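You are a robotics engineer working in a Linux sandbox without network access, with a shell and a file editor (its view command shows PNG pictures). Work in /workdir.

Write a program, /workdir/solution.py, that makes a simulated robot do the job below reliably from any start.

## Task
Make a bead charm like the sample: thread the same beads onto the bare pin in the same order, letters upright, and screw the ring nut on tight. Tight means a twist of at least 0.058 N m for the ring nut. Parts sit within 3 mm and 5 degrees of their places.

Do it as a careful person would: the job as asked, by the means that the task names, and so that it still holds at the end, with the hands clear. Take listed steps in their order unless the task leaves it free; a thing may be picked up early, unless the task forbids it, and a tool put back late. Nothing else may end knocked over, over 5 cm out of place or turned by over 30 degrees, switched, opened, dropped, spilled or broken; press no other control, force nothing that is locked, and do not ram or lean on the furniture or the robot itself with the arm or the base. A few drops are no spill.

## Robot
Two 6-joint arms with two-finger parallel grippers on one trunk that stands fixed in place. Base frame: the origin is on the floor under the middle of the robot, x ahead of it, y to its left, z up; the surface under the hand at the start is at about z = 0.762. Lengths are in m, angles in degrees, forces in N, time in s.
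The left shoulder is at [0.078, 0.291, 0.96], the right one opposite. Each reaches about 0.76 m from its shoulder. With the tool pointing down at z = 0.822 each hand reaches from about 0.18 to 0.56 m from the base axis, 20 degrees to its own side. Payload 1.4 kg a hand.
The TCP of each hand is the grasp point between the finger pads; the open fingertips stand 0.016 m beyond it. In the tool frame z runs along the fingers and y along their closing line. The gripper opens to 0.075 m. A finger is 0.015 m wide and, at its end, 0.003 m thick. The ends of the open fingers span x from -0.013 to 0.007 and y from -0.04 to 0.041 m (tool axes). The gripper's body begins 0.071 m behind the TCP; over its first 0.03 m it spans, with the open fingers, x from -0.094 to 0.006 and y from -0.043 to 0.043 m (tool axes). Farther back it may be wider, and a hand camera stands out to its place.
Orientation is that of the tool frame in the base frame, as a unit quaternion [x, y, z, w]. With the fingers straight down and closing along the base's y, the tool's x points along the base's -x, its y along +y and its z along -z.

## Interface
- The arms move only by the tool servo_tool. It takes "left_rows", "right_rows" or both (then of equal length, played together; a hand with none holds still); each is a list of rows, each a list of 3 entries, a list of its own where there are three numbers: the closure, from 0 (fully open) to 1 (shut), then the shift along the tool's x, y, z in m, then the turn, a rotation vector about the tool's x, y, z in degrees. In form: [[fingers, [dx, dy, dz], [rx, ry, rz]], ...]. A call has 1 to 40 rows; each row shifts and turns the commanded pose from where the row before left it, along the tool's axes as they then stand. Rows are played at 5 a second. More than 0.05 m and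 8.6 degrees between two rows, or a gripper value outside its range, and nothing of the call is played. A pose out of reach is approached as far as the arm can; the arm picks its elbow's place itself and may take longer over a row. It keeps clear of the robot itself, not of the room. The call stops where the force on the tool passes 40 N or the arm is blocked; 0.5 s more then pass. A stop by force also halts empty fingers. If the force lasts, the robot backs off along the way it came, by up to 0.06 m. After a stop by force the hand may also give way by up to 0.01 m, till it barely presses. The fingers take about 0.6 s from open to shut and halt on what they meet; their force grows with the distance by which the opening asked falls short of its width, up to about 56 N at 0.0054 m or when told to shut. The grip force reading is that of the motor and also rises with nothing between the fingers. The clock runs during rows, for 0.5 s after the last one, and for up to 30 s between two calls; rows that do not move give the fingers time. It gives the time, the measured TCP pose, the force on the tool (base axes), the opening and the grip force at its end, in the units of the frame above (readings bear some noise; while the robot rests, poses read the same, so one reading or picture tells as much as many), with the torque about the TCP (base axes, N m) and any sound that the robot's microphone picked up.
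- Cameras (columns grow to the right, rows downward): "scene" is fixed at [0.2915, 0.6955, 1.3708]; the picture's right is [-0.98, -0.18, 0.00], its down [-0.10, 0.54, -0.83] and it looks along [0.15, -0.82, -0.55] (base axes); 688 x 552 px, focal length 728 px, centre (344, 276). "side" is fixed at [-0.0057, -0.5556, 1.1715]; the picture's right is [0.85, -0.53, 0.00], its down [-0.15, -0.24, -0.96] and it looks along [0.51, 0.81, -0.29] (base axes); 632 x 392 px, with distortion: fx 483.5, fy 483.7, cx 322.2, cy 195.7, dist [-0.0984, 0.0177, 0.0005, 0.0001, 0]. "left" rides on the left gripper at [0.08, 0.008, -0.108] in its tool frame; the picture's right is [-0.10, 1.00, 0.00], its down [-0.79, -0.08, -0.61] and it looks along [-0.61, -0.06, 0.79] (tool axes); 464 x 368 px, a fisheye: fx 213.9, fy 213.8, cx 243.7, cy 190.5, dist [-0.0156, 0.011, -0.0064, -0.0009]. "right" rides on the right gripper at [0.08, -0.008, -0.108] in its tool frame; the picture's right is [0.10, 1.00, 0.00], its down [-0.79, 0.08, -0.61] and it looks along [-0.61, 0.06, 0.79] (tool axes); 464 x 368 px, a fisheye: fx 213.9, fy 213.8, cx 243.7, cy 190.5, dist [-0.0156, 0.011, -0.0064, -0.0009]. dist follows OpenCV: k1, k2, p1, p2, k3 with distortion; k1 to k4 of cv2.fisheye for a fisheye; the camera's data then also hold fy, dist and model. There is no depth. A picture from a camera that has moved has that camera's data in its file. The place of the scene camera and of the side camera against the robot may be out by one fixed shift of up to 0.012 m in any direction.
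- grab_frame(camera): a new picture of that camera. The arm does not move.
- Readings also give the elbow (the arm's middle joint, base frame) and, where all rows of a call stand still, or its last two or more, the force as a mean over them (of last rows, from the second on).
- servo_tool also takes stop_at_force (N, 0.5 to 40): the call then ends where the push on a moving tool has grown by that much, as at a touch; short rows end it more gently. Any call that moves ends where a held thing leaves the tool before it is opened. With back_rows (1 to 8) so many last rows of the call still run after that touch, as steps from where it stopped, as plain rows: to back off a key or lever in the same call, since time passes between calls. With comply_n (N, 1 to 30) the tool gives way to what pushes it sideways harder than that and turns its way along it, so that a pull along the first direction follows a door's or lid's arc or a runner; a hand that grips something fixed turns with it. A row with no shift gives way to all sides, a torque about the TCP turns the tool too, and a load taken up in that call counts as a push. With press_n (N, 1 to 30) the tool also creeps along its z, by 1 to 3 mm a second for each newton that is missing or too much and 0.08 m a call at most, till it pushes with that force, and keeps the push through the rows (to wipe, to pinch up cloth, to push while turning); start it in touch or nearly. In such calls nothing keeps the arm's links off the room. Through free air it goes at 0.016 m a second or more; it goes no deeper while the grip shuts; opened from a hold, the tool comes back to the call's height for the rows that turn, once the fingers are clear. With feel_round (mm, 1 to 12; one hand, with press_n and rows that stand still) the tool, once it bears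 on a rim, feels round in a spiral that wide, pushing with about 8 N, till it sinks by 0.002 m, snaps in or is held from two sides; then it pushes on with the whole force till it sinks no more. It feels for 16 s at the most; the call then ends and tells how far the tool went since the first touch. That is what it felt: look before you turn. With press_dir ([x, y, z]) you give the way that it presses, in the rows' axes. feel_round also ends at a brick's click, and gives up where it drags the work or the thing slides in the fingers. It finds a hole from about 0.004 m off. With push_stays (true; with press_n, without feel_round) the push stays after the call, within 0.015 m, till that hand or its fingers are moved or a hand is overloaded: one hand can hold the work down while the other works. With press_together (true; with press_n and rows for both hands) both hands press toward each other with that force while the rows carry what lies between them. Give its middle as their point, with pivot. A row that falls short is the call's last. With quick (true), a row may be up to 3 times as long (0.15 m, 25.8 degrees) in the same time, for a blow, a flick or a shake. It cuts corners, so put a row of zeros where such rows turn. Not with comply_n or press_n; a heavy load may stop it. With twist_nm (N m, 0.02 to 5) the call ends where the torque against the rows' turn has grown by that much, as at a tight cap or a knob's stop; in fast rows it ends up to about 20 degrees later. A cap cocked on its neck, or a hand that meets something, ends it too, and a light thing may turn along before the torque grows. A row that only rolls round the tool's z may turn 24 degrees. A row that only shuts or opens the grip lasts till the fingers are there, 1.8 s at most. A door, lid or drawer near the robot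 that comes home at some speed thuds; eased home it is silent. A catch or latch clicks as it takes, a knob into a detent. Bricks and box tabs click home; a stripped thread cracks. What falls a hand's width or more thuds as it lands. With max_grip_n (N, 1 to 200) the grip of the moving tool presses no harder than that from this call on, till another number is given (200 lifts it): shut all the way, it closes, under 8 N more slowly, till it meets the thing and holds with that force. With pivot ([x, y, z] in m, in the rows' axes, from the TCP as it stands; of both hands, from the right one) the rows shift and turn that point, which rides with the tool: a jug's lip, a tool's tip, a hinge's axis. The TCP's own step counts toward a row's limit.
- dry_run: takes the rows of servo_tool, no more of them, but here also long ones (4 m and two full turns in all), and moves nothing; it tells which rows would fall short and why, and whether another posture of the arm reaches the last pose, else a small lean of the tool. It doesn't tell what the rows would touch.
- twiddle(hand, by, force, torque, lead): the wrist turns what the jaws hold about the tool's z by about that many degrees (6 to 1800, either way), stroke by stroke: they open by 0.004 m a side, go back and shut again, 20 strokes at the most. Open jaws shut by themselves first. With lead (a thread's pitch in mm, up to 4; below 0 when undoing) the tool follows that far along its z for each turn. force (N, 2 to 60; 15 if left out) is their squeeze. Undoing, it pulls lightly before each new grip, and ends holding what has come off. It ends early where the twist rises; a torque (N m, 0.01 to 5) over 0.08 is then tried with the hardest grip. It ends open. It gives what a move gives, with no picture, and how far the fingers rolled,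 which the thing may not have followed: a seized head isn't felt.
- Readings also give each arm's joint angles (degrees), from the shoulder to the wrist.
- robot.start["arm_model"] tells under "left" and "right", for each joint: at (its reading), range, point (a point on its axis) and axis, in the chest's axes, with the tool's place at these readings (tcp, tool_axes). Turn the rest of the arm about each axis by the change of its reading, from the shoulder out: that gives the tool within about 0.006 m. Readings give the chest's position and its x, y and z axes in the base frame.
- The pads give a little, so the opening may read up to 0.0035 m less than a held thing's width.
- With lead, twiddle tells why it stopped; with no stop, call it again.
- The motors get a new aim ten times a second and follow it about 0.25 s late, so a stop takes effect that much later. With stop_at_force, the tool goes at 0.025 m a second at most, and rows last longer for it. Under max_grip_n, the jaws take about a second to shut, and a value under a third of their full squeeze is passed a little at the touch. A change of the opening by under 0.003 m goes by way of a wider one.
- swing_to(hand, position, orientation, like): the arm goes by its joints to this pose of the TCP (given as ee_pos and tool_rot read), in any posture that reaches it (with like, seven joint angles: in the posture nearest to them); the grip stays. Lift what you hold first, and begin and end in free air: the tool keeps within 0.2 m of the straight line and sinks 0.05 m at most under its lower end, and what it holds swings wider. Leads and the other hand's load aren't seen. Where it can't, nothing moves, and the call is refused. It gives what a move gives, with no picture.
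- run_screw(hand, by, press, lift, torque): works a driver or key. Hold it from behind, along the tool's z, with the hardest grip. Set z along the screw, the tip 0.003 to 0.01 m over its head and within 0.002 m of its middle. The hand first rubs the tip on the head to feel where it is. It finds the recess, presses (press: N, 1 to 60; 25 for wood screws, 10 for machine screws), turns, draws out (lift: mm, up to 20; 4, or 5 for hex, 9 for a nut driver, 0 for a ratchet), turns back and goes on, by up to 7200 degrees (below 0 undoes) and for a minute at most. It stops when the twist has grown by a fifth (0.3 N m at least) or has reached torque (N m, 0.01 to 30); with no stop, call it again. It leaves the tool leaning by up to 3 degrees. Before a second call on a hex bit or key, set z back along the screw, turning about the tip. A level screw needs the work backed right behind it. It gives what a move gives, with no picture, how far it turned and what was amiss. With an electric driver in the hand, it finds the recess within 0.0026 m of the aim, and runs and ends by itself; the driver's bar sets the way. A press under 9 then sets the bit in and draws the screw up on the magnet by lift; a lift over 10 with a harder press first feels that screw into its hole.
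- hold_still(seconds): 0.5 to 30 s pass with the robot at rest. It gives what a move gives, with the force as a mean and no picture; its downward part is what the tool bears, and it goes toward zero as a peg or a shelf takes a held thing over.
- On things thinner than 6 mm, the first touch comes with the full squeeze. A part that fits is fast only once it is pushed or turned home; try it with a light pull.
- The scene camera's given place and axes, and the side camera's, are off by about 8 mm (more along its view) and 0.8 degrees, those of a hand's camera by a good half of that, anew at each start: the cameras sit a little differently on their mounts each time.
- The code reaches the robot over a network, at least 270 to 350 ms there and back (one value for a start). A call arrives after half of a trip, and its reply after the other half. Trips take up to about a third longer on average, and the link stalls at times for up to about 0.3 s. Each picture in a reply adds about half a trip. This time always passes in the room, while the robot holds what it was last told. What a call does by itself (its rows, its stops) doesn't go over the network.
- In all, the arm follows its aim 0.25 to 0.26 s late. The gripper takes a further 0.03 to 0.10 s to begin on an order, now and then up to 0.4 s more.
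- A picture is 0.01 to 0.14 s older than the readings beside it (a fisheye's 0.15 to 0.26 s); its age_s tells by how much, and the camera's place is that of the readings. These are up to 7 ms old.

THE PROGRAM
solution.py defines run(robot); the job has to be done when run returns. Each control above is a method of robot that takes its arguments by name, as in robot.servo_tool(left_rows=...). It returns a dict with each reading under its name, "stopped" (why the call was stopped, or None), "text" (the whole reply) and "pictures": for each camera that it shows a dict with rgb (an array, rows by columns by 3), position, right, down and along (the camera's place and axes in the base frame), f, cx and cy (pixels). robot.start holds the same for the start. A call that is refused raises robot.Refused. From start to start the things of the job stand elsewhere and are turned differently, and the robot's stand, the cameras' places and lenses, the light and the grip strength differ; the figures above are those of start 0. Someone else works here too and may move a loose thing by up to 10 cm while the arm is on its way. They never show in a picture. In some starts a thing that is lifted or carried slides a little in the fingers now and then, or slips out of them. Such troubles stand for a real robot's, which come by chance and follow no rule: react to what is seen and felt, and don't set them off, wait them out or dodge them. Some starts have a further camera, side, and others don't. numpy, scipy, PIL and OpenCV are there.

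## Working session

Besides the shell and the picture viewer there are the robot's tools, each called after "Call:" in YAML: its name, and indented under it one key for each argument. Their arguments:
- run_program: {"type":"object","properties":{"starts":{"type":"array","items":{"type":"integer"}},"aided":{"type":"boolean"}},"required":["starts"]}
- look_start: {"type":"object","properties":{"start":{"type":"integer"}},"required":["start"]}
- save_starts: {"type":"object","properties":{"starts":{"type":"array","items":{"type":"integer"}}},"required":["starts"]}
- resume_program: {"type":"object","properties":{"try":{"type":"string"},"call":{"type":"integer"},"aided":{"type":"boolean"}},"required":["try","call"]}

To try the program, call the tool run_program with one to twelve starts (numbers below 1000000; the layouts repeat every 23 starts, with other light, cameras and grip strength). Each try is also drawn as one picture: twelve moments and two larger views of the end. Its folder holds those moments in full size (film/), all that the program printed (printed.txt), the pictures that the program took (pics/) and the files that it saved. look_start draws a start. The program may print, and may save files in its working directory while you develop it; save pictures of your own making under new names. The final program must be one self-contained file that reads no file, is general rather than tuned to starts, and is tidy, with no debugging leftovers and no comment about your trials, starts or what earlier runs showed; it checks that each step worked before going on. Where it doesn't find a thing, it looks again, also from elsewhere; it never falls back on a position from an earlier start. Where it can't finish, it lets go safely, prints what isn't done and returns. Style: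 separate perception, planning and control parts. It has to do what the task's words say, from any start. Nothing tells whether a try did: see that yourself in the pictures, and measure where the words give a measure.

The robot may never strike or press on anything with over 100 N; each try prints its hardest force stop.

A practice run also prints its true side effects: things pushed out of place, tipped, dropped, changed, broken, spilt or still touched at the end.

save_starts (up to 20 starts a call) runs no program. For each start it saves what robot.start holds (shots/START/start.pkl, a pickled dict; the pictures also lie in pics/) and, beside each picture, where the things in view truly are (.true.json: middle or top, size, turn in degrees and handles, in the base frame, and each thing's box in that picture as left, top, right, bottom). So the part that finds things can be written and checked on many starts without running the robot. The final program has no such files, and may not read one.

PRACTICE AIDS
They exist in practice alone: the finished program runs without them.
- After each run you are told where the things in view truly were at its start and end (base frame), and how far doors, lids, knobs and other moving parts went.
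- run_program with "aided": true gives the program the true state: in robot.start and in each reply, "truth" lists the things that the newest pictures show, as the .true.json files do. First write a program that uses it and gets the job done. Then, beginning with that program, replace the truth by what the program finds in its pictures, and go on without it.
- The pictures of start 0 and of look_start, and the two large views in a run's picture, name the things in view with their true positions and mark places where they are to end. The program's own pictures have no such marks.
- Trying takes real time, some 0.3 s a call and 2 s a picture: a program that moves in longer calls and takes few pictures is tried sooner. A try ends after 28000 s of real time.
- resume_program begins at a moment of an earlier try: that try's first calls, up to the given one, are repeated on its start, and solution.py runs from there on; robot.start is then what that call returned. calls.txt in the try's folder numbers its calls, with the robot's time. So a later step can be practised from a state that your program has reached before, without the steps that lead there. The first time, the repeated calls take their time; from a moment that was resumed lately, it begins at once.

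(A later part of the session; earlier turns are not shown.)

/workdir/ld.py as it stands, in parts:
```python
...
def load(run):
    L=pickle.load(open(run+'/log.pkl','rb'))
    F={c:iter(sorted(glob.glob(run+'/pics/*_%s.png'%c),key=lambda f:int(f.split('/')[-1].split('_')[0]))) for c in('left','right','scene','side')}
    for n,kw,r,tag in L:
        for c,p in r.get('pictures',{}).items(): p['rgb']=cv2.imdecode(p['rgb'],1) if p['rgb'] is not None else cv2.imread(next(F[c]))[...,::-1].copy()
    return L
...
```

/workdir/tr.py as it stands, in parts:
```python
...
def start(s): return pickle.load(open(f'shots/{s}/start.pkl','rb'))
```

View /workdir/v/a.png

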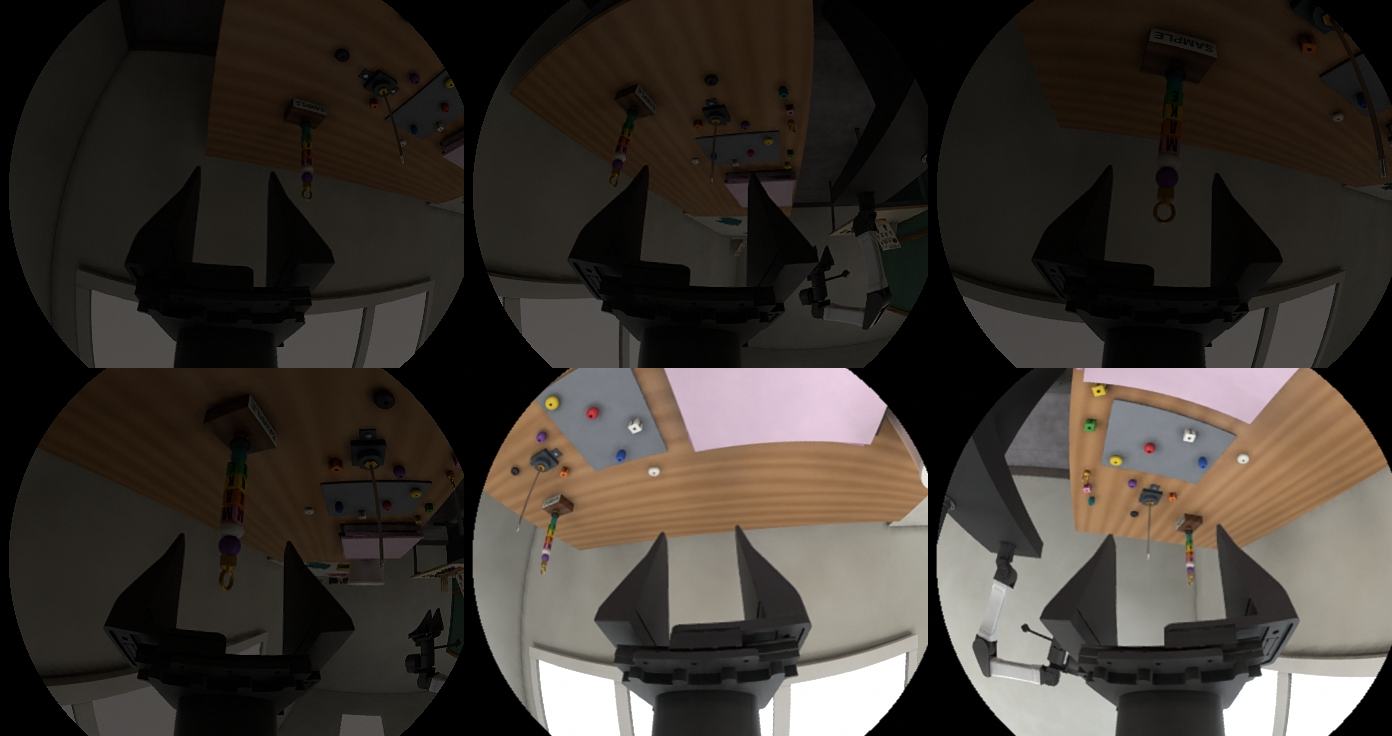

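```bash
cd /workdir; cat > cs.py <<'E'
import sys,pickle,glob,cv2,numpy as np
def stats(rgb):
    f=rgb.astype(np.float32); H,W=f.shape[:2]; y,x=np.indices((H,W)); m=np.hypot(x-W/2,y-H/2)<200
    b=cv2.GaussianBlur(f,(0,0),1); L=np.log(b+2); r,bl=L[...,0]-L[...,1],L[...,2]-L[...,1]
    w=m&(r-bl>0.4)&(r>0.08)&(r<0.6)
    wood=np.median(b[w],0) if w.sum()>300 else np.zeros(3)
    g=f.mean(-1); hp=g-cv2.blur(g,(3,3)); e=cv2.erode(w.astype(np.uint8),np.ones((7,7)))>0
    n=1.48*np.median(np.abs(hp[e])) if e.sum()>100 else -1
    gx=np.hypot(cv2.Sobel(g,5,1,0),cv2.Sobel(g,5,0,1)); g2=cv2.GaussianBlur(g,(0,0),1.5); gy=np.hypot(cv2.Sobel(g2,5,1,0),cv2.Sobel(g2,5,0,1)); s=m&(gy>np.percentile(gy[m],98))
    return np.r_[wood,np.log((wood[0]+1)/(wood[1]+1)),np.log((wood[2]+1)/(wood[1]+1)),n,np.percentile(gx[s],90)/np.percentile(gy[s],90),(f[m].max(-1)>252).mean()]
if __name__=='__main__':
    S=sorted(int(d.split('/')[1]) for d in glob.glob('shots/*')); A=[];N=[]
    for s in S:
        st=pickle.load(open('shots/%d/start.pkl'%s,'rb'))
        for c in('left','right'): A.append(stats(np.array(st['pictures'][c]['rgb']))); N.append((s,c[0]))
    A=np.array(A); np.set_printoptions(precision=2,suppress=True,linewidth=170)
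    print(len(A)); print(np.percentile(A,[0,2,10,50,90,98,100],axis=0))
    for k,nm in ((1,'G'),(3,'r'),(4,'b'),(5,'noise'),(6,'sharp'),(7,'sat')):
        o=np.argsort(A[:,k]); print(nm,' '.join('%d%s:%.2f'%(*N[i],A[i,k]) for i in o[:6]),'...',' '.join('%d%s:%.2f'%(*N[i],A[i,k]) for i in o[-6:]))
E
python cs.py; python - <<'E'
from cs import *
np.set_printoptions(precision=2,suppress=True,linewidth=170)
for f in sorted(glob.glob('runs/028_start37/pics/*_right.png')): print(f[-13:],stats(cv2.imread(f)[...,::-1]))
E
```

```text
80
[[ 57.21  41.76  27.03   0.18  -0.42   0.71   1.45   0.  ]
 [142.95 108.39  77.73   0.2   -0.39   0.71   1.47   0.  ]
 [157.96 119.68  85.33   0.22  -0.36   0.77   1.56   0.  ]
 [177.96 138.09 100.7    0.25  -0.32   0.88   1.76   0.  ]
 [201.87 157.13 116.95   0.29  -0.28   1.04   1.98   0.05]
 [215.59 169.19 124.45   0.31  -0.27   1.12   2.04   0.07]
 [220.39 180.1  135.34   0.35  -0.26   1.15   2.08   0.11]]
G 37r:41.76 22l:105.03 16l:110.82 14l:113.43 20l:116.92 1l:117.12 ... 9r:162.81 38r:162.85 37l:166.20 23r:167.65 12r:171.31 10r:180.10
r 21r:0.18 20r:0.19 10r:0.20 24l:0.20 2r:0.20 33r:0.21 ... 16r:0.30 35l:0.30 37r:0.31 15r:0.31 25l:0.31 22r:0.35
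b 37r:-0.42 35l:-0.40 19l:-0.38 16r:-0.38 25l:-0.38 2l:-0.37 ... 30r:-0.27 14r:-0.27 26r:-0.27 36r:-0.27 7r:-0.27 33r:-0.26
noise 22l:0.71 16r:0.71 3r:0.71 4l:0.71 32r:0.71 2r:0.77 ... 8l:1.10 21r:1.10 10r:1.10 25l:1.10 11l:1.15 37l:1.15
sharp 7l:1.45 21l:1.46 14l:1.47 2l:1.51 3l:1.52 4l:1.54 ... 29r:2.00 25l:2.01 39r:2.02 26r:2.04 11r:2.04 20r:2.08
sat 0l:0.00 1l:0.00 3r:0.00 2r:0.00 5r:0.00 5l:0.00 ... 37l:0.06 38l:0.06 15l:0.07 39l:0.07 35l:0.08 27l:0.11
000_right.png [57.21 41.77 27.04  0.31 -0.42  0.77  1.92  0.  ]
020_right.png [44.95 31.78 19.8   0.34 -0.45  0.71  2.09  0.  ]
022_right.png [40.89 28.21 17.24  0.36 -0.47  0.71  2.01  0.  ]
025_right.png [34.12 22.88 13.03  0.39 -0.53  0.66  1.94  0.  ]
028_right.png [38.56 26.13 15.13  0.38 -0.52  0.66  2.    0.  ]
030_right.png [36.58 24.76 14.73  0.38 -0.49  0.66  2.05  0.  ]
033_right.png [42.32 29.16 17.74  0.36 -0.48  0.66  2.08  0.  ]
036_right.png [30.81 20.28 11.09  0.4  -0.57  0.66  1.9   0.  ]
038_right.png [38.58 26.17 15.19  0.38 -0.52  0.66  2.08  0.  ]
```

Call:
save_starts:
  starts: [1000,1001,1002,1003,1004,1005,1006,1007,1008,1009,1010,1011,1012,1013,1014,1015,1016,1017,1018,1019]

```text
shots/1000: start.pkl, pics/000_scene.true.json, pics/000_right.true.json, pics/000_left.true.json, pics/000_side.true.json
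shots/1001: start.pkl, pics/000_scene.true.json, pics/000_right.true.json, pics/000_left.true.json, pics/000_side.true.json
shots/1002: start.pkl, pics/000_scene.true.json, pics/000_right.true.json, pics/000_left.true.json, pics/000_side.true.json
shots/1003: start.pkl, pics/000_scene.true.json, pics/000_right.true.json, pics/000_left.true.json, pics/000_side.true.json
shots/1004: start.pkl, pics/000_scene.true.json, pics/000_right.true.json, pics/000_left.true.json, pics/000_side.true.json
shots/1005: start.pkl, pics/000_scene.true.json, pics/000_right.true.json, pics/000_left.true.json, pics/000_side.true.json
shots/1006: start.pkl, pics/000_scene.true.json, pics/000_right.true.json, pics/000_left.true.json, pics/000_side.true.json
shots/1007: start.pkl, pics/000_scene.true.json, pics/000_right.true.json, pics/000_left.true.json, pics/000_side.true.json
shots/1008: start.pkl, pics/000_scene.true.json, pics/000_right.true.json, pics/000_left.true.json, pics/000_side.true.json
shots/1009: start.pkl, pics/000_scene.true.json, pics/000_right.true.json, pics/000_left.true.json, pics/000_side.true.json
shots/1010: start.pkl, pics/000_scene.true.json, pics/000_right.true.json, pics/000_left.true.json, pics/000_side.true.json
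shots/1011: start.pkl, pics/000_scene.true.json, pics/000_right.true.json, pics/000_left.true.json, pics/000_side.true.json
shots/1012: start.pkl, pics/000_scene.true.json, pics/000_right.true.json, pics/000_left.true.json, pics/000_side.true.json
shots/1013: start.pkl, pics/000_scene.true.json, pics/000_right.true.json, pics/000_left.true.json, pics/000_side.true.json
shots/1014: start.pkl, pics/000_scene.true.json, pics/000_right.true.json, pics/000_left.true.json, pics/000_side.true.json
shots/1015: start.pkl, pics/000_scene.true.json, pics/000_right.true.json, pics/000_left.true.json, pics/000_side.true.json
shots/1016: start.pkl, pics/000_scene.true.json, pics/000_right.true.json, pics/000_left.true.json, pics/000_side.true.json
shots/1017: start.pkl, pics/000_scene.true.json, pics/000_right.true.json, pics/000_left.true.json, pics/000_side.true.json
shots/1018: start.pkl, pics/000_scene.true.json, pics/000_right.true.json, pics/000_left.true.json, pics/000_side.true.json
shots/1019: start.pkl, pics/000_scene.true.json, pics/000_right.true.json, pics/000_left.true.json, pics/000_side.true.json
```

Call:
save_starts:
  starts: [1020,1021,1022,1023,1024,1025,1026,1027,1028,1029,1030,1031,1032,1033,1034,1035,1036,1037,1038,1039]

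```text
shots/1020: start.pkl, pics/000_scene.true.json, pics/000_right.true.json, pics/000_left.true.json, pics/000_side.true.json
shots/1021: start.pkl, pics/000_scene.true.json, pics/000_right.true.json, pics/000_left.true.json, pics/000_side.true.json
shots/1022: start.pkl, pics/000_scene.true.json, pics/000_right.true.json, pics/000_left.true.json, pics/000_side.true.json
shots/1023: start.pkl, pics/000_scene.true.json, pics/000_right.true.json, pics/000_left.true.json, pics/000_side.true.json
shots/1024: start.pkl, pics/000_scene.true.json, pics/000_right.true.json, pics/000_left.true.json, pics/000_side.true.json
shots/1025: start.pkl, pics/000_scene.true.json, pics/000_right.true.json, pics/000_left.true.json, pics/000_side.true.json
shots/1026: start.pkl, pics/000_scene.true.json, pics/000_right.true.json, pics/000_left.true.json, pics/000_side.true.json
shots/1027: start.pkl, pics/000_scene.true.json, pics/000_right.true.json, pics/000_left.true.json, pics/000_side.true.json
shots/1028: start.pkl, pics/000_scene.true.json, pics/000_right.true.json, pics/000_left.true.json, pics/000_side.true.json
shots/1029: start.pkl, pics/000_scene.true.json, pics/000_right.true.json, pics/000_left.true.json, pics/000_side.true.json
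shots/1030: start.pkl, pics/000_scene.true.json, pics/000_right.true.json, pics/000_left.true.json, pics/000_side.true.json
shots/1031: start.pkl, pics/000_scene.true.json, pics/000_right.true.json, pics/000_left.true.json, pics/000_side.true.json
shots/1032: start.pkl, pics/000_scene.true.json, pics/000_right.true.json, pics/000_left.true.json, pics/000_side.true.json
shots/1033: start.pkl, pics/000_scene.true.json, pics/000_right.true.json, pics/000_left.true.json, pics/000_side.true.json
shots/1034: start.pkl, pics/000_scene.true.json, pics/000_right.true.json, pics/000_left.true.json, pics/000_side.true.json
shots/1035: start.pkl, pics/000_scene.true.json, pics/000_right.true.json, pics/000_left.true.json, pics/000_side.true.json
shots/1036: start.pkl, pics/000_scene.true.json, pics/000_right.true.json, pics/000_left.true.json, pics/000_side.true.json
shots/1037: start.pkl, pics/000_scene.true.json, pics/000_right.true.json, pics/000_left.true.json, pics/000_side.true.json
shots/1038: start.pkl, pics/000_scene.true.json, pics/000_right.true.json, pics/000_left.true.json, pics/000_side.true.json
shots/1039: start.pkl, pics/000_scene.true.json, pics/000_right.true.json, pics/000_left.true.json, pics/000_side.true.json
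```

Call:
save_starts:
  starts: [1040,1041,1042,1043,1044,1045,1046,1047,1048,1049,1050,1051,1052,1053,1054,1055,1056,1057,1058,1059]

```text
shots/1040: start.pkl, pics/000_scene.true.json, pics/000_right.true.json, pics/000_left.true.json, pics/000_side.true.json
shots/1041: start.pkl, pics/000_scene.true.json, pics/000_right.true.json, pics/000_left.true.json, pics/000_side.true.json
shots/1042: start.pkl, pics/000_scene.true.json, pics/000_right.true.json, pics/000_left.true.json, pics/000_side.true.json
shots/1043: start.pkl, pics/000_scene.true.json, pics/000_right.true.json, pics/000_left.true.json, pics/000_side.true.json
shots/1044: start.pkl, pics/000_scene.true.json, pics/000_right.true.json, pics/000_left.true.json, pics/000_side.true.json
shots/1045: start.pkl, pics/000_scene.true.json, pics/000_right.true.json, pics/000_left.true.json, pics/000_side.true.json
shots/1046: start.pkl, pics/000_scene.true.json, pics/000_right.true.json, pics/000_left.true.json, pics/000_side.true.json
shots/1047: start.pkl, pics/000_scene.true.json, pics/000_right.true.json, pics/000_left.true.json, pics/000_side.true.json
shots/1048: start.pkl, pics/000_scene.true.json, pics/000_right.true.json, pics/000_left.true.json, pics/000_side.true.json
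shots/1049: start.pkl, pics/000_scene.true.json, pics/000_right.true.json, pics/000_left.true.json, pics/000_side.true.json
shots/1050: start.pkl, pics/000_scene.true.json, pics/000_right.true.json, pics/000_left.true.json, pics/000_side.true.json
shots/1051: start.pkl, pics/000_scene.true.json, pics/000_right.true.json, pics/000_left.true.json, pics/000_side.true.json
shots/1052: start.pkl, pics/000_scene.true.json, pics/000_right.true.json, pics/000_left.true.json, pics/000_side.true.json
shots/1053: start.pkl, pics/000_scene.true.json, pics/000_right.true.json, pics/000_left.true.json, pics/000_side.true.json
shots/1054: start.pkl, pics/000_scene.true.json, pics/000_right.true.json, pics/000_left.true.json, pics/000_side.true.json
shots/1055: start.pkl, pics/000_scene.true.json, pics/000_right.true.json, pics/000_left.true.json, pics/000_side.true.json
shots/1056: start.pkl, pics/000_scene.true.json, pics/000_right.true.json, pics/000_left.true.json, pics/000_side.true.json
shots/1057: start.pkl, pics/000_scene.true.json, pics/000_right.true.json, pics/000_left.true.json, pics/000_side.true.json
shots/1058: start.pkl, pics/000_scene.true.json, pics/000_right.true.json, pics/000_left.true.json, pics/000_side.true.json
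shots/1059: start.pkl, pics/000_scene.true.json, pics/000_right.true.json, pics/000_left.true.json, pics/000_side.true.json
```

Call:
save_starts:
  starts: [1060,1061,1062,1063,1064,1065,1066,1067,1068,1069,1070,1071,1072,1073,1074,1075,1076,1077,1078,1079]

```text
shots/1060: start.pkl, pics/000_scene.true.json, pics/000_right.true.json, pics/000_left.true.json, pics/000_side.true.json
shots/1061: start.pkl, pics/000_scene.true.json, pics/000_right.true.json, pics/000_left.true.json, pics/000_side.true.json
shots/1062: start.pkl, pics/000_scene.true.json, pics/000_right.true.json, pics/000_left.true.json, pics/000_side.true.json
shots/1063: start.pkl, pics/000_scene.true.json, pics/000_right.true.json, pics/000_left.true.json, pics/000_side.true.json
shots/1064: start.pkl, pics/000_scene.true.json, pics/000_right.true.json, pics/000_left.true.json, pics/000_side.true.json
shots/1065: start.pkl, pics/000_scene.true.json, pics/000_right.true.json, pics/000_left.true.json, pics/000_side.true.json
shots/1066: start.pkl, pics/000_scene.true.json, pics/000_right.true.json, pics/000_left.true.json, pics/000_side.true.json
shots/1067: start.pkl, pics/000_scene.true.json, pics/000_right.true.json, pics/000_left.true.json, pics/000_side.true.json
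shots/1068: start.pkl, pics/000_scene.true.json, pics/000_right.true.json, pics/000_left.true.json, pics/000_side.true.json
shots/1069: start.pkl, pics/000_scene.true.json, pics/000_right.true.json, pics/000_left.true.json, pics/000_side.true.json
shots/1070: start.pkl, pics/000_scene.true.json, pics/000_right.true.json, pics/000_left.true.json, pics/000_side.true.json
shots/1071: start.pkl, pics/000_scene.true.json, pics/000_right.true.json, pics/000_left.true.json, pics/000_side.true.json
shots/1072: start.pkl, pics/000_scene.true.json, pics/000_right.true.json, pics/000_left.true.json, pics/000_side.true.json
shots/1073: start.pkl, pics/000_scene.true.json, pics/000_right.true.json, pics/000_left.true.json, pics/000_side.true.json
shots/1074: start.pkl, pics/000_scene.true.json, pics/000_right.true.json, pics/000_left.true.json, pics/000_side.true.json
shots/1075: start.pkl, pics/000_scene.true.json, pics/000_right.true.json, pics/000_left.true.json, pics/000_side.true.json
shots/1076: start.pkl, pics/000_scene.true.json, pics/000_right.true.json, pics/000_left.true.json, pics/000_side.true.json
shots/1077: start.pkl, pics/000_scene.true.json, pics/000_right.true.json, pics/000_left.true.json, pics/000_side.true.json
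shots/1078: start.pkl, pics/000_scene.true.json, pics/000_right.true.json, pics/000_left.true.json, pics/000_side.true.json
shots/1079: start.pkl, pics/000_scene.true.json, pics/000_right.true.json, pics/000_left.true.json, pics/000_side.true.json
```

Call:
save_starts:
  starts: [1080,1081,1082,1083,1084,1085,1086,1087,1088,1089,1090,1091,1092,1093,1094,1095,1096,1097,1098,1099]

```text
shots/1080: start.pkl, pics/000_scene.true.json, pics/000_right.true.json, pics/000_left.true.json, pics/000_side.true.json
shots/1081: start.pkl, pics/000_scene.true.json, pics/000_right.true.json, pics/000_left.true.json, pics/000_side.true.json
shots/1082: start.pkl, pics/000_scene.true.json, pics/000_right.true.json, pics/000_left.true.json, pics/000_side.true.json
shots/1083: start.pkl, pics/000_scene.true.json, pics/000_right.true.json, pics/000_left.true.json, pics/000_side.true.json
shots/1084: start.pkl, pics/000_scene.true.json, pics/000_right.true.json, pics/000_left.true.json, pics/000_side.true.json
shots/1085: start.pkl, pics/000_scene.true.json, pics/000_right.true.json, pics/000_left.true.json, pics/000_side.true.json
shots/1086: start.pkl, pics/000_scene.true.json, pics/000_right.true.json, pics/000_left.true.json, pics/000_side.true.json
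shots/1087: start.pkl, pics/000_scene.true.json, pics/000_right.true.json, pics/000_left.true.json, pics/000_side.true.json
shots/1088: start.pkl, pics/000_scene.true.json, pics/000_right.true.json, pics/000_left.true.json, pics/000_side.true.json
shots/1089: start.pkl, pics/000_scene.true.json, pics/000_right.true.json, pics/000_left.true.json, pics/000_side.true.json
shots/1090: start.pkl, pics/000_scene.true.json, pics/000_right.true.json, pics/000_left.true.json, pics/000_side.true.json
shots/1091: start.pkl, pics/000_scene.true.json, pics/000_right.true.json, pics/000_left.true.json, pics/000_side.true.json
shots/1092: start.pkl, pics/000_scene.true.json, pics/000_right.true.json, pics/000_left.true.json, pics/000_side.true.json
shots/1093: start.pkl, pics/000_scene.true.json, pics/000_right.true.json, pics/000_left.true.json, pics/000_side.true.json
shots/1094: start.pkl, pics/000_scene.true.json, pics/000_right.true.json, pics/000_left.true.json, pics/000_side.true.json
shots/1095: start.pkl, pics/000_scene.true.json, pics/000_right.true.json, pics/000_left.true.json, pics/000_side.true.json
shots/1096: start.pkl, pics/000_scene.true.json, pics/000_right.true.json, pics/000_left.true.json, pics/000_side.true.json
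shots/1097: start.pkl, pics/000_scene.true.json, pics/000_right.true.json, pics/000_left.true.json, pics/000_side.true.json
shots/1098: start.pkl, pics/000_scene.true.json, pics/000_right.true.json, pics/000_left.true.json, pics/000_side.true.json
shots/1099: start.pkl, pics/000_scene.true.json, pics/000_right.true.json, pics/000_left.true.json, pics/000_side.true.json
```

```bash
cd /workdir; ls shots | wc -l; python cs.py
```

```text
140
280
[[ 57.21  41.76  27.03   0.17  -0.43   0.71   1.34   0.  ]
 [139.43 105.73  74.29   0.19  -0.38   0.71   1.44   0.  ]
 [151.39 115.78  81.73   0.21  -0.36   0.77   1.53   0.  ]
 [175.33 135.25  97.8    0.25  -0.33   0.88   1.76   0.  ]
 [201.3  156.64 114.25   0.29  -0.28   1.04   1.98   0.06]
 [214.47 169.43 124.75   0.32  -0.26   1.15   2.08   0.11]
 [236.73 199.43 152.68   0.35  -0.24   1.32   2.17   0.18]]
G 37r:41.76 1001l:76.54 1032l:93.45 1080l:101.66 1070l:103.69 22l:105.03 ... 1052r:169.57 12r:171.31 1083r:171.81 1020r:172.29 10r:180.10 1056r:199.43
r 1056r:0.17 21r:0.18 1057r:0.19 1045r:0.19 1095r:0.19 1062r:0.19 ... 1011l:0.32 1002l:0.32 1080l:0.34 1078l:0.34 1004l:0.34 22r:0.35
b 1002l:-0.43 37r:-0.42 35l:-0.40 1080l:-0.39 1030l:-0.39 1042l:-0.38 ... 1039r:-0.26 1045r:-0.26 33r:-0.26 1068r:-0.25 1015r:-0.25 1019r:-0.24
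noise 1028r:0.71 1034l:0.71 1005r:0.71 1044r:0.71 1011r:0.71 1070l:0.71 ... 11l:1.15 37l:1.15 1023l:1.15 1056r:1.26 1095r:1.32 1092l:1.32
sharp 1024l:1.34 1048l:1.42 1022l:1.42 1070l:1.43 1086l:1.43 1049l:1.43 ... 1077r:2.08 1065r:2.08 1067r:2.10 1071r:2.15 1076r:2.16 1037r:2.17
sat 0l:0.00 1l:0.00 3r:0.00 2r:0.00 5r:0.00 5l:0.00 ... 1007l:0.12 1056l:0.12 1023l:0.12 1031l:0.13 1083l:0.15 1060l:0.18
```

```bash
cd /workdir; wc -l src/*.py; cat src/00_head.py src/10_known.py src/20_view.py
```

```text
   111 src/00_head.py
   144 src/10_known.py
    80 src/12_arm.py
   208 src/20_view.py
   406 src/24_match.py
   142 src/30_gauge.py
   353 src/32_chart.py
   407 src/40_plan.py
   169 src/50_control.py
   510 src/60_job.py
  2530 total
"""Copy a sample bead charm: thread its beads onto the bare pin and screw the ring nut on.

The file has four parts: what is known beforehand, perception, planning and control; the job
at the end ties them together.  Lengths are in m and angles in degrees, in the base frame.
"""
from contextlib import suppress
from dataclasses import dataclass, field, replace
from functools import cached_property, partial
from itertools import islice, permutations, product
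from operator import itemgetter

import cv2
import numpy as np
from scipy import ndimage
from scipy.linalg import block_diag
from scipy.optimize import least_squares
from scipy.spatial.transform import Rotation

# ======================================================================================
# Geometry
# ======================================================================================

MM = 0.001
EX, EY, UP = np.eye(3)


def unit(v):
    return v / np.maximum(np.linalg.norm(v, axis=-1, keepdims=True), 1e-12)


def norm(v):
    return float(np.linalg.norm(v))


def from_rotvec(v):
    return Rotation.from_rotvec(np.reshape(v, (-1, 3)), degrees=True).as_matrix().reshape(np.shape(v) + (3,))


def to_rotvec(R):
    return Rotation.from_matrix(R).as_rotvec(degrees=True)


def turn(axis, degrees):
    return from_rotvec(np.multiply.outer(degrees, axis))


def angle_between(a, b):
    return float(np.degrees(np.arccos(np.clip(unit(a) @ unit(b), -1, 1))))


def shortest_turn(a, b):
    """The smallest rotation that takes direction a to direction b."""
    axis = np.cross(a, b)
    return turn(unit(axis if norm(axis) > 1e-9 else np.cross(a, [0.6, 0.8, 0.0])), angle_between(a, b))


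def heading(v):
    return float(np.degrees(np.arctan2(v[1], v[0])))


def level(azimuth):
    return turn(UP, azimuth) @ EX


def wrap(angle, period=360.0):
    return (angle + period / 2) % period - period / 2


def tool_frame(azimuth, lean, roll=0):
    """Tool axes with the fingers leaning from straight down toward the azimuth, and a closing line that rises by `roll`."""
    return turn(UP, azimuth) @ turn(EX, roll) @ turn(EY, -np.asarray(lean)) @ np.diag([-1.0, 1.0, -1.0])


def azimuth_of(pose):
    return np.degrees(np.arctan2(-pose.R[..., 0, 1], pose.R[..., 1, 1]))


@dataclass
class Pose:
    """A place and an orientation, or a stack of them."""
    p: np.ndarray
    R: np.ndarray = field(default_factory=lambda: np.eye(3))

    def __matmul__(self, other):
        return Pose(self.p + (self.R @ other.p[..., None])[..., 0], self.R @ other.R)

    def __getitem__(self, index):
        return Pose(self.p[index], self.R[index])

    def inverse(self):
        back = np.swapaxes(self.R, -1, -2)
        return Pose(-(back @ self.p[..., None])[..., 0], back)

    def apply(self, points):
        return np.asarray(points) @ np.swapaxes(self.R, -1, -2) + (self.p[:, None] if self.p.ndim > 1 else self.p)

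    def shifted(self, by):
        return Pose(self.p + by, self.R)

    def turned(self, R, about):
        return Pose(about + R @ (self.p - about), R @ self.R)

    def toward(self, other, share):
        return Pose(self.p + np.multiply.outer(share, other.p - self.p),
                    turn(to_rotvec(other.R @ self.R.T), share) @ self.R)

    @property
    def axis(self):
        return self.R[..., 2]


# ======================================================================================
# Known beforehand: the kit's parts
# ======================================================================================

TABLE_Z = 0.762
BOARD_Z = TABLE_Z + 6 * MM
COLLAR_Z = TABLE_Z + 25 * MM
PIN_FOOT_Z = TABLE_Z + 28 * MM
PIN_TIP_Z = TABLE_Z + 174 * MM
SAMPLE_FOOT_Z = TABLE_Z + 37 * MM
STACK_LENGTH = 137 * MM
CRUISE_Z = TABLE_Z + 270 * MM
PIN_RADIUS = 2.4 * MM
THREAD_RADIUS, THREAD_LENGTH, THREAD_PITCH = 2 * MM, 11 * MM, 0.8 * MM
NUT_SET_Z = PIN_TIP_Z + 13 * MM
NUT_ENTRY = 4.5 * MM
RING_MIDDLE, RING_RADIUS, WIRE_RADIUS = 6.2 * MM * UP, 9.3 * MM, 2.1 * MM


def lathe(profile, count=20):
    """Points on a body of revolution, from pairs of radius and height in mm."""
    radii, heights = np.transpose(profile)
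    return MM * (level(np.arange(count) * 360 / count) * radii[:, None, None] + heights[:, None, None] * UP).reshape(-1, 3)


def on_ends(radius, height, ends=(-1, 1)):
    """Round marks on a part's ends, each as an outward normal and a stack of convex polygons."""
    return tuple((end * UP, lathe([(radius, end * height / 2)], 14)[None]) for end in ends)


def on_cube(polygons, ends=()):
    """Flat polygons, in mm from the middle of a face, as marks on the four sides of a letter bead."""
    turns = [turn(UP, azimuth) for azimuth in (0, 90, 180, 270)] + [turn(EY, -90 * end) for end in ends]
    return tuple((R @ EX, MM * np.insert(np.array(polygons, float), 0, 9, axis=-1) @ R.T) for R in turns)


@dataclass(frozen=True, eq=False)
class Shape:
    """A part's form about its middle, with z along its hole: convex pieces, a wire's middle line and flat faces."""
    name: str
    height: float
    width: float
    pieces: tuple
    wire: np.ndarray = None
    faces: tuple = ()
    centroid: np.ndarray = field(default_factory=lambda: np.zeros(3))

    @classmethod
    def turned(cls, name, *profile, faces=()):
        """A bead with equal ends, from the upper half of its profile."""
        points = lathe(np.vstack([profile, np.multiply(profile, (1, -1))]))
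        return cls(name, 2 * profile[0][1] * MM, 2 * profile[-1][0] * MM, (points,), faces=faces)

    @cached_property
    def points(self):
        if self.wire is None:
            return np.vstack(self.pieces)
        return np.vstack([*self.pieces, (self.wire[:, None] + WIRE_RADIUS * np.r_[np.eye(3), -np.eye(3)]).reshape(-1, 3)])

    @cached_property
    def radius(self):
        return np.linalg.norm(self.points, axis=1).max()

    @property
    def foot(self):
        return -self.height / 2 * UP

    @property
    def handle(self):
        """Where the fingers hold it."""
        return RING_MIDDLE if self.wire is not None else np.zeros(3)

    @property
    def is_round(self):
        """Whether it is the same all round and either way up."""
        return self.name in ("disc", "round", "barrel")

    def depth(self, R):
        """How far the part reaches below its middle when it is turned like this."""
        return -(self.points @ R[2]).min()


DISC = Shape.turned("disc", (7.3, 6), (9.3, 5.2), (11.6, 3.7), (12.6, 1.8), (13, 0))
ROUND = Shape.turned("round", (5.1, 9.5), (7.7, 7.6), (9.6, 5.2), (10.6, 2.7), (11, 0))
BARREL = Shape.turned("barrel", (7, 11), (8, 8.8), (8.9, 6), (9.35, 3), (9.5, 0), faces=on_ends(7, 22))
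CUBE = Shape("letter", 18 * MM, 18 * MM,
             (MM * np.vstack([(7.3 + 1.7 * unit(np.indices((2, 2, 2)).T.reshape(-1, 3))) * corner
                              for corner in product((-1, 1), repeat=3)]),),
             faces=on_cube([[(-8.3, -8.3), (8.3, -8.3), (8.3, 8.3), (-8.3, 8.3)]], ends=(-1, 1)))
NUT = Shape("nut", 35 * MM, 23 * MM, (lathe([(8, -17.5), (8, -7)]), lathe([(8, -7), (3.1, -2)])),
            RING_MIDDLE + RING_RADIUS * turn(EY, np.arange(0, 360, 9)) @ EX, centroid=-4.5 * MM * UP)

# log(R/G), log(B/G) and log brightness, each against that of the table top
COLOURS = {
    "black": (-0.22, 0.31, -0.85), "white": (-0.23, 0.27, 0.45), "teal": (-0.92, 0.25, -0.50),
    "green": (-0.76, -0.28, -0.30), "yellow": (-0.11, -0.66, 0.10), "orange": (0.28, -0.34, -0.15),
    "pink": (0.18, 0.48, 0.15), "purple": (0.13, 0.88, -0.20), "red": (0.69, 0.40, -0.35),
    "blue": (-0.65, 0.90, -0.50), "gold": (0.06, -0.55, -0.20),
}
WOOD, BOARD, PAPER = (0.0, 0.0, 0.0), (-0.27, 0.35, 0.0), (-0.14, 0.39, 0.48)
HUES = {name: ("warm" if name in ("yellow", "orange", "gold") else name) for name in COLOURS}

# The two ends of each stroke of a letter, in mm from the middle of a face
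LETTERS = {
    "A": [(-2.8, -6, -0.7, 6.4), (2.8, -6, 0.7, 6.4), (-0.8, -2.7, 0.8, -2.7)],
    "E": [(-1.7, -6, -1.7, 6.4), (-0.6, 5.3, 2.7, 5.3), (-0.4, 0.2, 2.5, 0.2), (-0.4, -5, 2.7, -5)],
    "K": [(-2.1, -6, -2.1, 6.6), (-0.2, 0.5, 2.2, 6.6), (0.3, 1, 2.6, -5.8)],
    "M": [(-4.1, -6.2, -4, 6.4), (4.2, -6.2, 4, 6.4), (-2.4, 6.4, -0.1, -6), (2.4, 6.4, 0.2, -6)],
    "T": [(-3, 5.5, 3, 5.5), (0, 4.4, 0, -5.8)],
}


@dataclass(frozen=True, eq=False)
class Kind:
    colour: str
    shape: Shape
    letter: str = ""

    def __str__(self):
        return "ring nut" if self.shape is NUT else f"{self.colour} {self.shape.name} bead"

    @cached_property
    def dark_marks(self):
        """The holes and the letters."""
        holes = on_ends(3, self.shape.height / MM, (-1,) if self.shape is NUT else (-1, 1))
        if not self.letter:
            return holes
        lines = np.reshape(LETTERS[self.letter], (-1, 2, 2))
        aside = 1.25 * unit(lines[:, 1] - lines[:, 0])[:, None, ::-1] * (1, -1)
        return holes + on_cube(np.concatenate([lines + aside, lines[:, ::-1] - aside], axis=1))


BEADS = [
    Kind("black", DISC), Kind("white", DISC), Kind("yellow", DISC), Kind("teal", BARREL), Kind("blue", BARREL),
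    Kind("purple", ROUND), Kind("red", ROUND), Kind("pink", CUBE, "M"), Kind("orange", CUBE, "A"),
    Kind("yellow", CUBE, "K"), Kind("green", CUBE, "E"), Kind("white", CUBE, "T"),
]
RING_NUT = Kind("gold", NUT)


def kinds_of(hue):
    return [kind for kind in [*BEADS, RING_NUT] if HUES[kind.colour] == hue]


# ======================================================================================
# Perception: single pictures
# ======================================================================================

def step(x):
    return np.clip(0.5 + x / 2, 0, 1).astype(np.float32)


def grown(mask, pixels):
    disc = cv2.getStructuringElement(cv2.MORPH_ELLIPSE, (2 * pixels + 1, 2 * pixels + 1))
    return cv2.dilate(mask.astype(np.uint8), disc) > 0


def sample(image, pixels):
    flat = np.ascontiguousarray(pixels, np.float32).reshape(-1, 2)
    padded = np.resize(flat, (-(-len(flat) // 1000), 1000, 2))
    values = cv2.remap(image, padded, None, cv2.INTER_LINEAR, borderMode=cv2.BORDER_REPLICATE)
    return values.reshape(-1, *image.shape[2:])[:len(flat)].reshape(pixels.shape[:-1] + image.shape[2:])


def tones_of(rgb):
    log = np.log(np.maximum(rgb, 0) + 8)
    return np.stack([log[..., 0] - log[..., 1], log[..., 2] - log[..., 1], log.mean(-1)], -1)


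class View:
    """One picture of a hand's camera, with its lens, its colours and the best estimate of its pose."""

    def __init__(self, picture, opening):
        self.rgb = np.asarray(picture["rgb"], np.float32)
        self.focal = np.array([picture["f"], picture.get("fy", picture["f"])])
        self.centre = np.array([picture["cx"], picture["cy"]]) - 0.5
        self.fisheye = picture.get("model") == "fisheye"
        self.dist = np.asarray(picture.get("dist", np.zeros(4)))
        axes = np.array([picture["right"], picture["down"], picture["along"]]).T
        self.pose = self.as_read = Pose(np.array(picture["position"]), from_rotvec(to_rotvec(axes)))
        self.opening = opening
        self.clear = self.framed = self.shows(np.dstack(np.indices(self.rgb.shape[:2])[::-1]))
        tones = tones_of(cv2.GaussianBlur(self.rgb, (0, 0), 0.5))
        red, blue, bright = tones.transpose(2, 0, 1)
        wood = (red > 0.14) & (red < 0.45) & (blue < -0.15) & (blue > -0.55) & (bright > 4.0)
        self.wood_tone = np.median(tones[wood], axis=0) if wood.sum() > 1500 else np.float32([0.24, -0.30, 4.9])
        self.tones = tones - self.wood_tone

    def _bend(self, r):
        k, r2 = self.dist, r * r
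        return 1 + r2 * (k[0] + r2 * (k[1] + self.fisheye * r2 * (k[2] + r2 * k[3])))

    def project(self, points, pose=None):
        pose = pose or self.pose
        v = (np.asarray(points) - pose.p) @ pose.R
        off = np.maximum(np.hypot(v[..., 0], v[..., 1]), 1e-9)
        angle = np.minimum(np.arctan2(off, v[..., 2]), 1.5)
        r = angle if self.fisheye else np.minimum(np.tan(angle), 2)
        return self.centre + self.focal * v[..., :2] * (r * self._bend(r) / off)[..., None]

    def rays(self, pixels):
        """Directions in the camera's own axes."""
        m = (np.asarray(pixels, float) - self.centre) / self.focal
        bent = r = np.maximum(np.linalg.norm(m, axis=-1, keepdims=True), 1e-9)
        for _ in range(5):
            r = bent / self._bend(r)
        angle = r if self.fisheye else np.arctan(r)
        return np.concatenate([m / bent * np.sin(angle), np.cos(angle)], -1)

    def at_height(self, ray, z):
        direction = self.pose.R @ ray
        return self.pose.p + direction * (z - self.pose.p[2]) / min(direction[2], -1e-3)

    def scale(self, point):
        """Pixels per metre at a point."""
        return self.focal[0] / norm(point - self.pose.p)

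    def shows(self, pixels, margin=2.0):
        height, width = self.rgb.shape[:2]
        inside = np.all((pixels >= margin) & (pixels <= (width - 1 - margin, height - 1 - margin)), axis=-1)
        return inside & (np.linalg.norm((pixels - self.centre) / self.focal, axis=-1) < 1.06 - margin / self.focal[0])

    def is_clear(self, pixels):
        return sample(self.clear.astype(np.float32), pixels) > 0.99

    def above(self, point):
        """Which pixels lie higher than a point."""
        pixel, higher = self.project([point, point + MM * UP])
        return (np.dstack(np.indices(self.rgb.shape[:2])[::-1]) - pixel) @ (higher - pixel) > 0

    def hide_hand(self, mount):
        """Leave out the pixels that the camera's own hand covers."""
        covered = np.zeros(self.rgb.shape[:2], np.uint8)
        pieces = [finger[:, k:k + 2].reshape(-1, 3) for finger in finger_sections(self.opening, FINGER_Z)
                  for k in range(len(FINGER_Z) - 1)]
        pieces.append(MM * np.array(list(product((-94, 8), np.linspace(-54, 54, 7), (-66, -100, -200)))))
        for piece in pieces:
            outline = cv2.convexHull(np.round(16 * self.project(piece, mount)).astype(np.int32))
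            cv2.fillConvexPoly(covered, outline, 1, shift=4)
        self.clear = self.framed & ~grown(covered, 2)

    def likeness(self, hue, window=np.s_[:]):
        """For each pixel, from 0 to 1, how much it looks like the hue and unlike its possible surroundings."""
        chroma, bright = self.tones[window][..., :2], self.tones[window][..., 2]
        if hue in ("black", "white", "board"):
            own = np.float32(COLOURS.get(hue, BOARD)[:2])
            neutral = step((0.2 - np.linalg.norm(chroma - own, axis=-1)) / 0.08)
            not_pink = step((0.1 - (chroma - own) @ np.float32([0.7, 0.7])) / 0.04)
            return neutral * {"black": step((-0.45 - bright) / 0.15), "white": step((bright - 0.14) / 0.12) * not_pink,
                              "board": step((0.33 - np.abs(bright + 0.1)) / 0.08)}[hue]
        if hue == "wood":
            return step((0.15 - np.linalg.norm(chroma, axis=-1)) / 0.05) * step((bright + 0.55) / 0.1)
        rivals = [WOOD, BOARD, PAPER] + [tone for name, tone in COLOURS.items() if HUES[name] != hue]
        rate = np.zeros_like(bright)
        for own in (np.float32(tone[:2]) for name, tone in COLOURS.items() if HUES[name] == hue):
            gaps = own - np.float32(rivals)[:, :2]
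            normals = gaps / np.sum(gaps * gaps, axis=1, keepdims=True)
            nearest = (normals @ chroma.reshape(-1, 2).T - (normals @ own)[:, None]).min(0)
            rate = np.maximum(rate, step((nearest.reshape(rate.shape) + 0.5) / 0.25))
        return rate


@dataclass(eq=False)
class Blob:
    """A patch of one hue; `alone` is the share of its surroundings that is bare table or board."""
    hue: str
    ray: np.ndarray
    spread: float
    alone: float
    explained: bool = False

    def is_bead_sized(self, distance):
        return 10 * MM < self.spread * distance < 30 * MM


def find_blobs(view):
    ground = np.maximum(view.likeness("wood"), view.likeness("board"))
    likenesses = {hue: view.likeness(hue) for hue in sorted(set(HUES.values()))}
    blobs = []
    for hue, likeness in likenesses.items():
        mask = cv2.morphologyEx(((likeness > 0.5) & view.clear).astype(np.uint8), cv2.MORPH_CLOSE, np.ones((3, 3)))
        for contour in cv2.findContours(mask, cv2.RETR_EXTERNAL, cv2.CHAIN_APPROX_SIMPLE)[0]:
            x, y, width, height = cv2.boundingRect(contour)
            if not (3 <= min(width, height) and max(width, height) <= min(80, 3.5 * min(width, height))):
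                continue
            window = np.s_[max(y - 6, 0):y + height + 6, max(x - 6, 0):x + width + 6]
            corner = np.array([window[1].start, window[0].start])
            body = cv2.fillConvexPoly(np.zeros_like(mask[window]), cv2.convexHull(contour - corner), 1) > 0
            fringe, ring = grown(body, 1), grown(body, 5) & ~grown(body, 2) & view.clear[window]
            prevailing = max(likenesses, key=lambda other: likenesses[other][window][body].sum())
            if prevailing in (hue, "black") and view.clear[window][fringe].all() and ring.any():
                weights = np.where(~grown(~body, 1), 1, likeness[window])[fringe]
                ray = unit(weights @ view.rays(np.argwhere(fringe)[:, ::-1] + corner))
                blobs.append(Blob(hue, ray, np.sqrt(weights.sum()) / view.focal[0], float(ground[window][ring].mean())))
    return blobs


def find_dark_edges(view, pixels, normals, reach):
    """Search along each outward normal for the edge of a dark thing; gives the edges and how clear they are."""
    steps = np.arange(-reach - 2.5, reach + 2.6, 0.5)
    bright = sample(view.tones[..., 2], pixels[:, None] + steps[:, None] * normals[:, None])
    means = ndimage.uniform_filter1d(bright, 3, axis=1)
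    inside, outside, middles = means[:, 1:-7], means[:, 7:-1], steps[4:-4]
    rise = np.maximum(outside - inside, 0)
    clarity = step((-0.3 - inside) / 0.15) * (1 - 0.85 * step((-0.3 - outside) / 0.15)) * rise / (rise + 0.09)
    best = np.argmax(clarity * (1 - 0.3 * (middles / reach) ** 2), axis=1)
    offsets = middles[best]
    for _ in range(2):
        fine = offsets[:, None] + np.arange(-2, 2.1, 0.5)
        grey = sample(view.rgb, pixels[:, None] + fine[..., None] * normals[:, None]).sum(-1)
        slope = np.maximum(np.diff(grey, axis=1), 0) ** 2 + 1e-9
        offsets = (slope * (fine[:, 1:] - 0.25)).sum(1) / slope.sum(1)
    return pixels + offsets[:, None] * normals, clarity[np.arange(len(best)), best]


def finger_edges(opening):
    """Points on the fingers' outlines as the hand's camera sees them, with each one's run and outward side."""
    depths = np.linspace(14, -22, 19) * MM
    here, further = finger_sections(opening, depths), finger_sections(opening, depths - MM)
    points, runs, outward = [], [], []
    for side, finger, next_finger in zip((1, -1), here, further):
        end = np.tile(FINGER_CORNER + side * (opening / 2 + 1.5 * MM) * EY, (3, 1))
        points += [finger[1], finger[2], end]
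        runs += [next_finger[1], next_finger[2], end + MM * EY]
        outward += [finger[1] + side * MM * EY, finger[2] - side * MM * EY, end + MM * UP]
    return np.vstack(points), np.vstack(runs), np.vstack(outward)


def fit_mount(views, given):
    """Where the camera truly sits on its hand, from the outline of the fingers."""
    def mount(error):
        return Pose(given.p + error[:3] * MM, from_rotvec(error[3:]) @ given.R)

    outlines, error = [finger_edges(view.opening) for view in views], np.zeros(6)
    for reach in (18, 12, 7, 4, 3, 2):
        found = []
        for view, outline in zip(views, outlines):
            pixels, run, outward = (view.project(points, mount(error)) for points in outline)
            normals = unit(run - pixels)[:, ::-1] * (1, -1)
            normals *= np.sign(np.sum((outward - pixels) * normals, axis=1, keepdims=True))
            edges, clarity = find_dark_edges(view, pixels, normals, reach)
            found.append((view, outline[0], edges, normals * (clarity * (clarity > 0.4) / (0.1 * reach + 0.1))[:, None]))

        def misfit(trial):
            rows = [np.sum((view.project(points, mount(trial)) - edges) * normals, axis=1)
                    for view, points, edges, normals in found]
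            return np.concatenate(rows + [trial / (5, 5, 5, 0.3, 0.3, 0.3)])

        error = least_squares(misfit, error, loss="soft_l1").x
    return mount(error)
```

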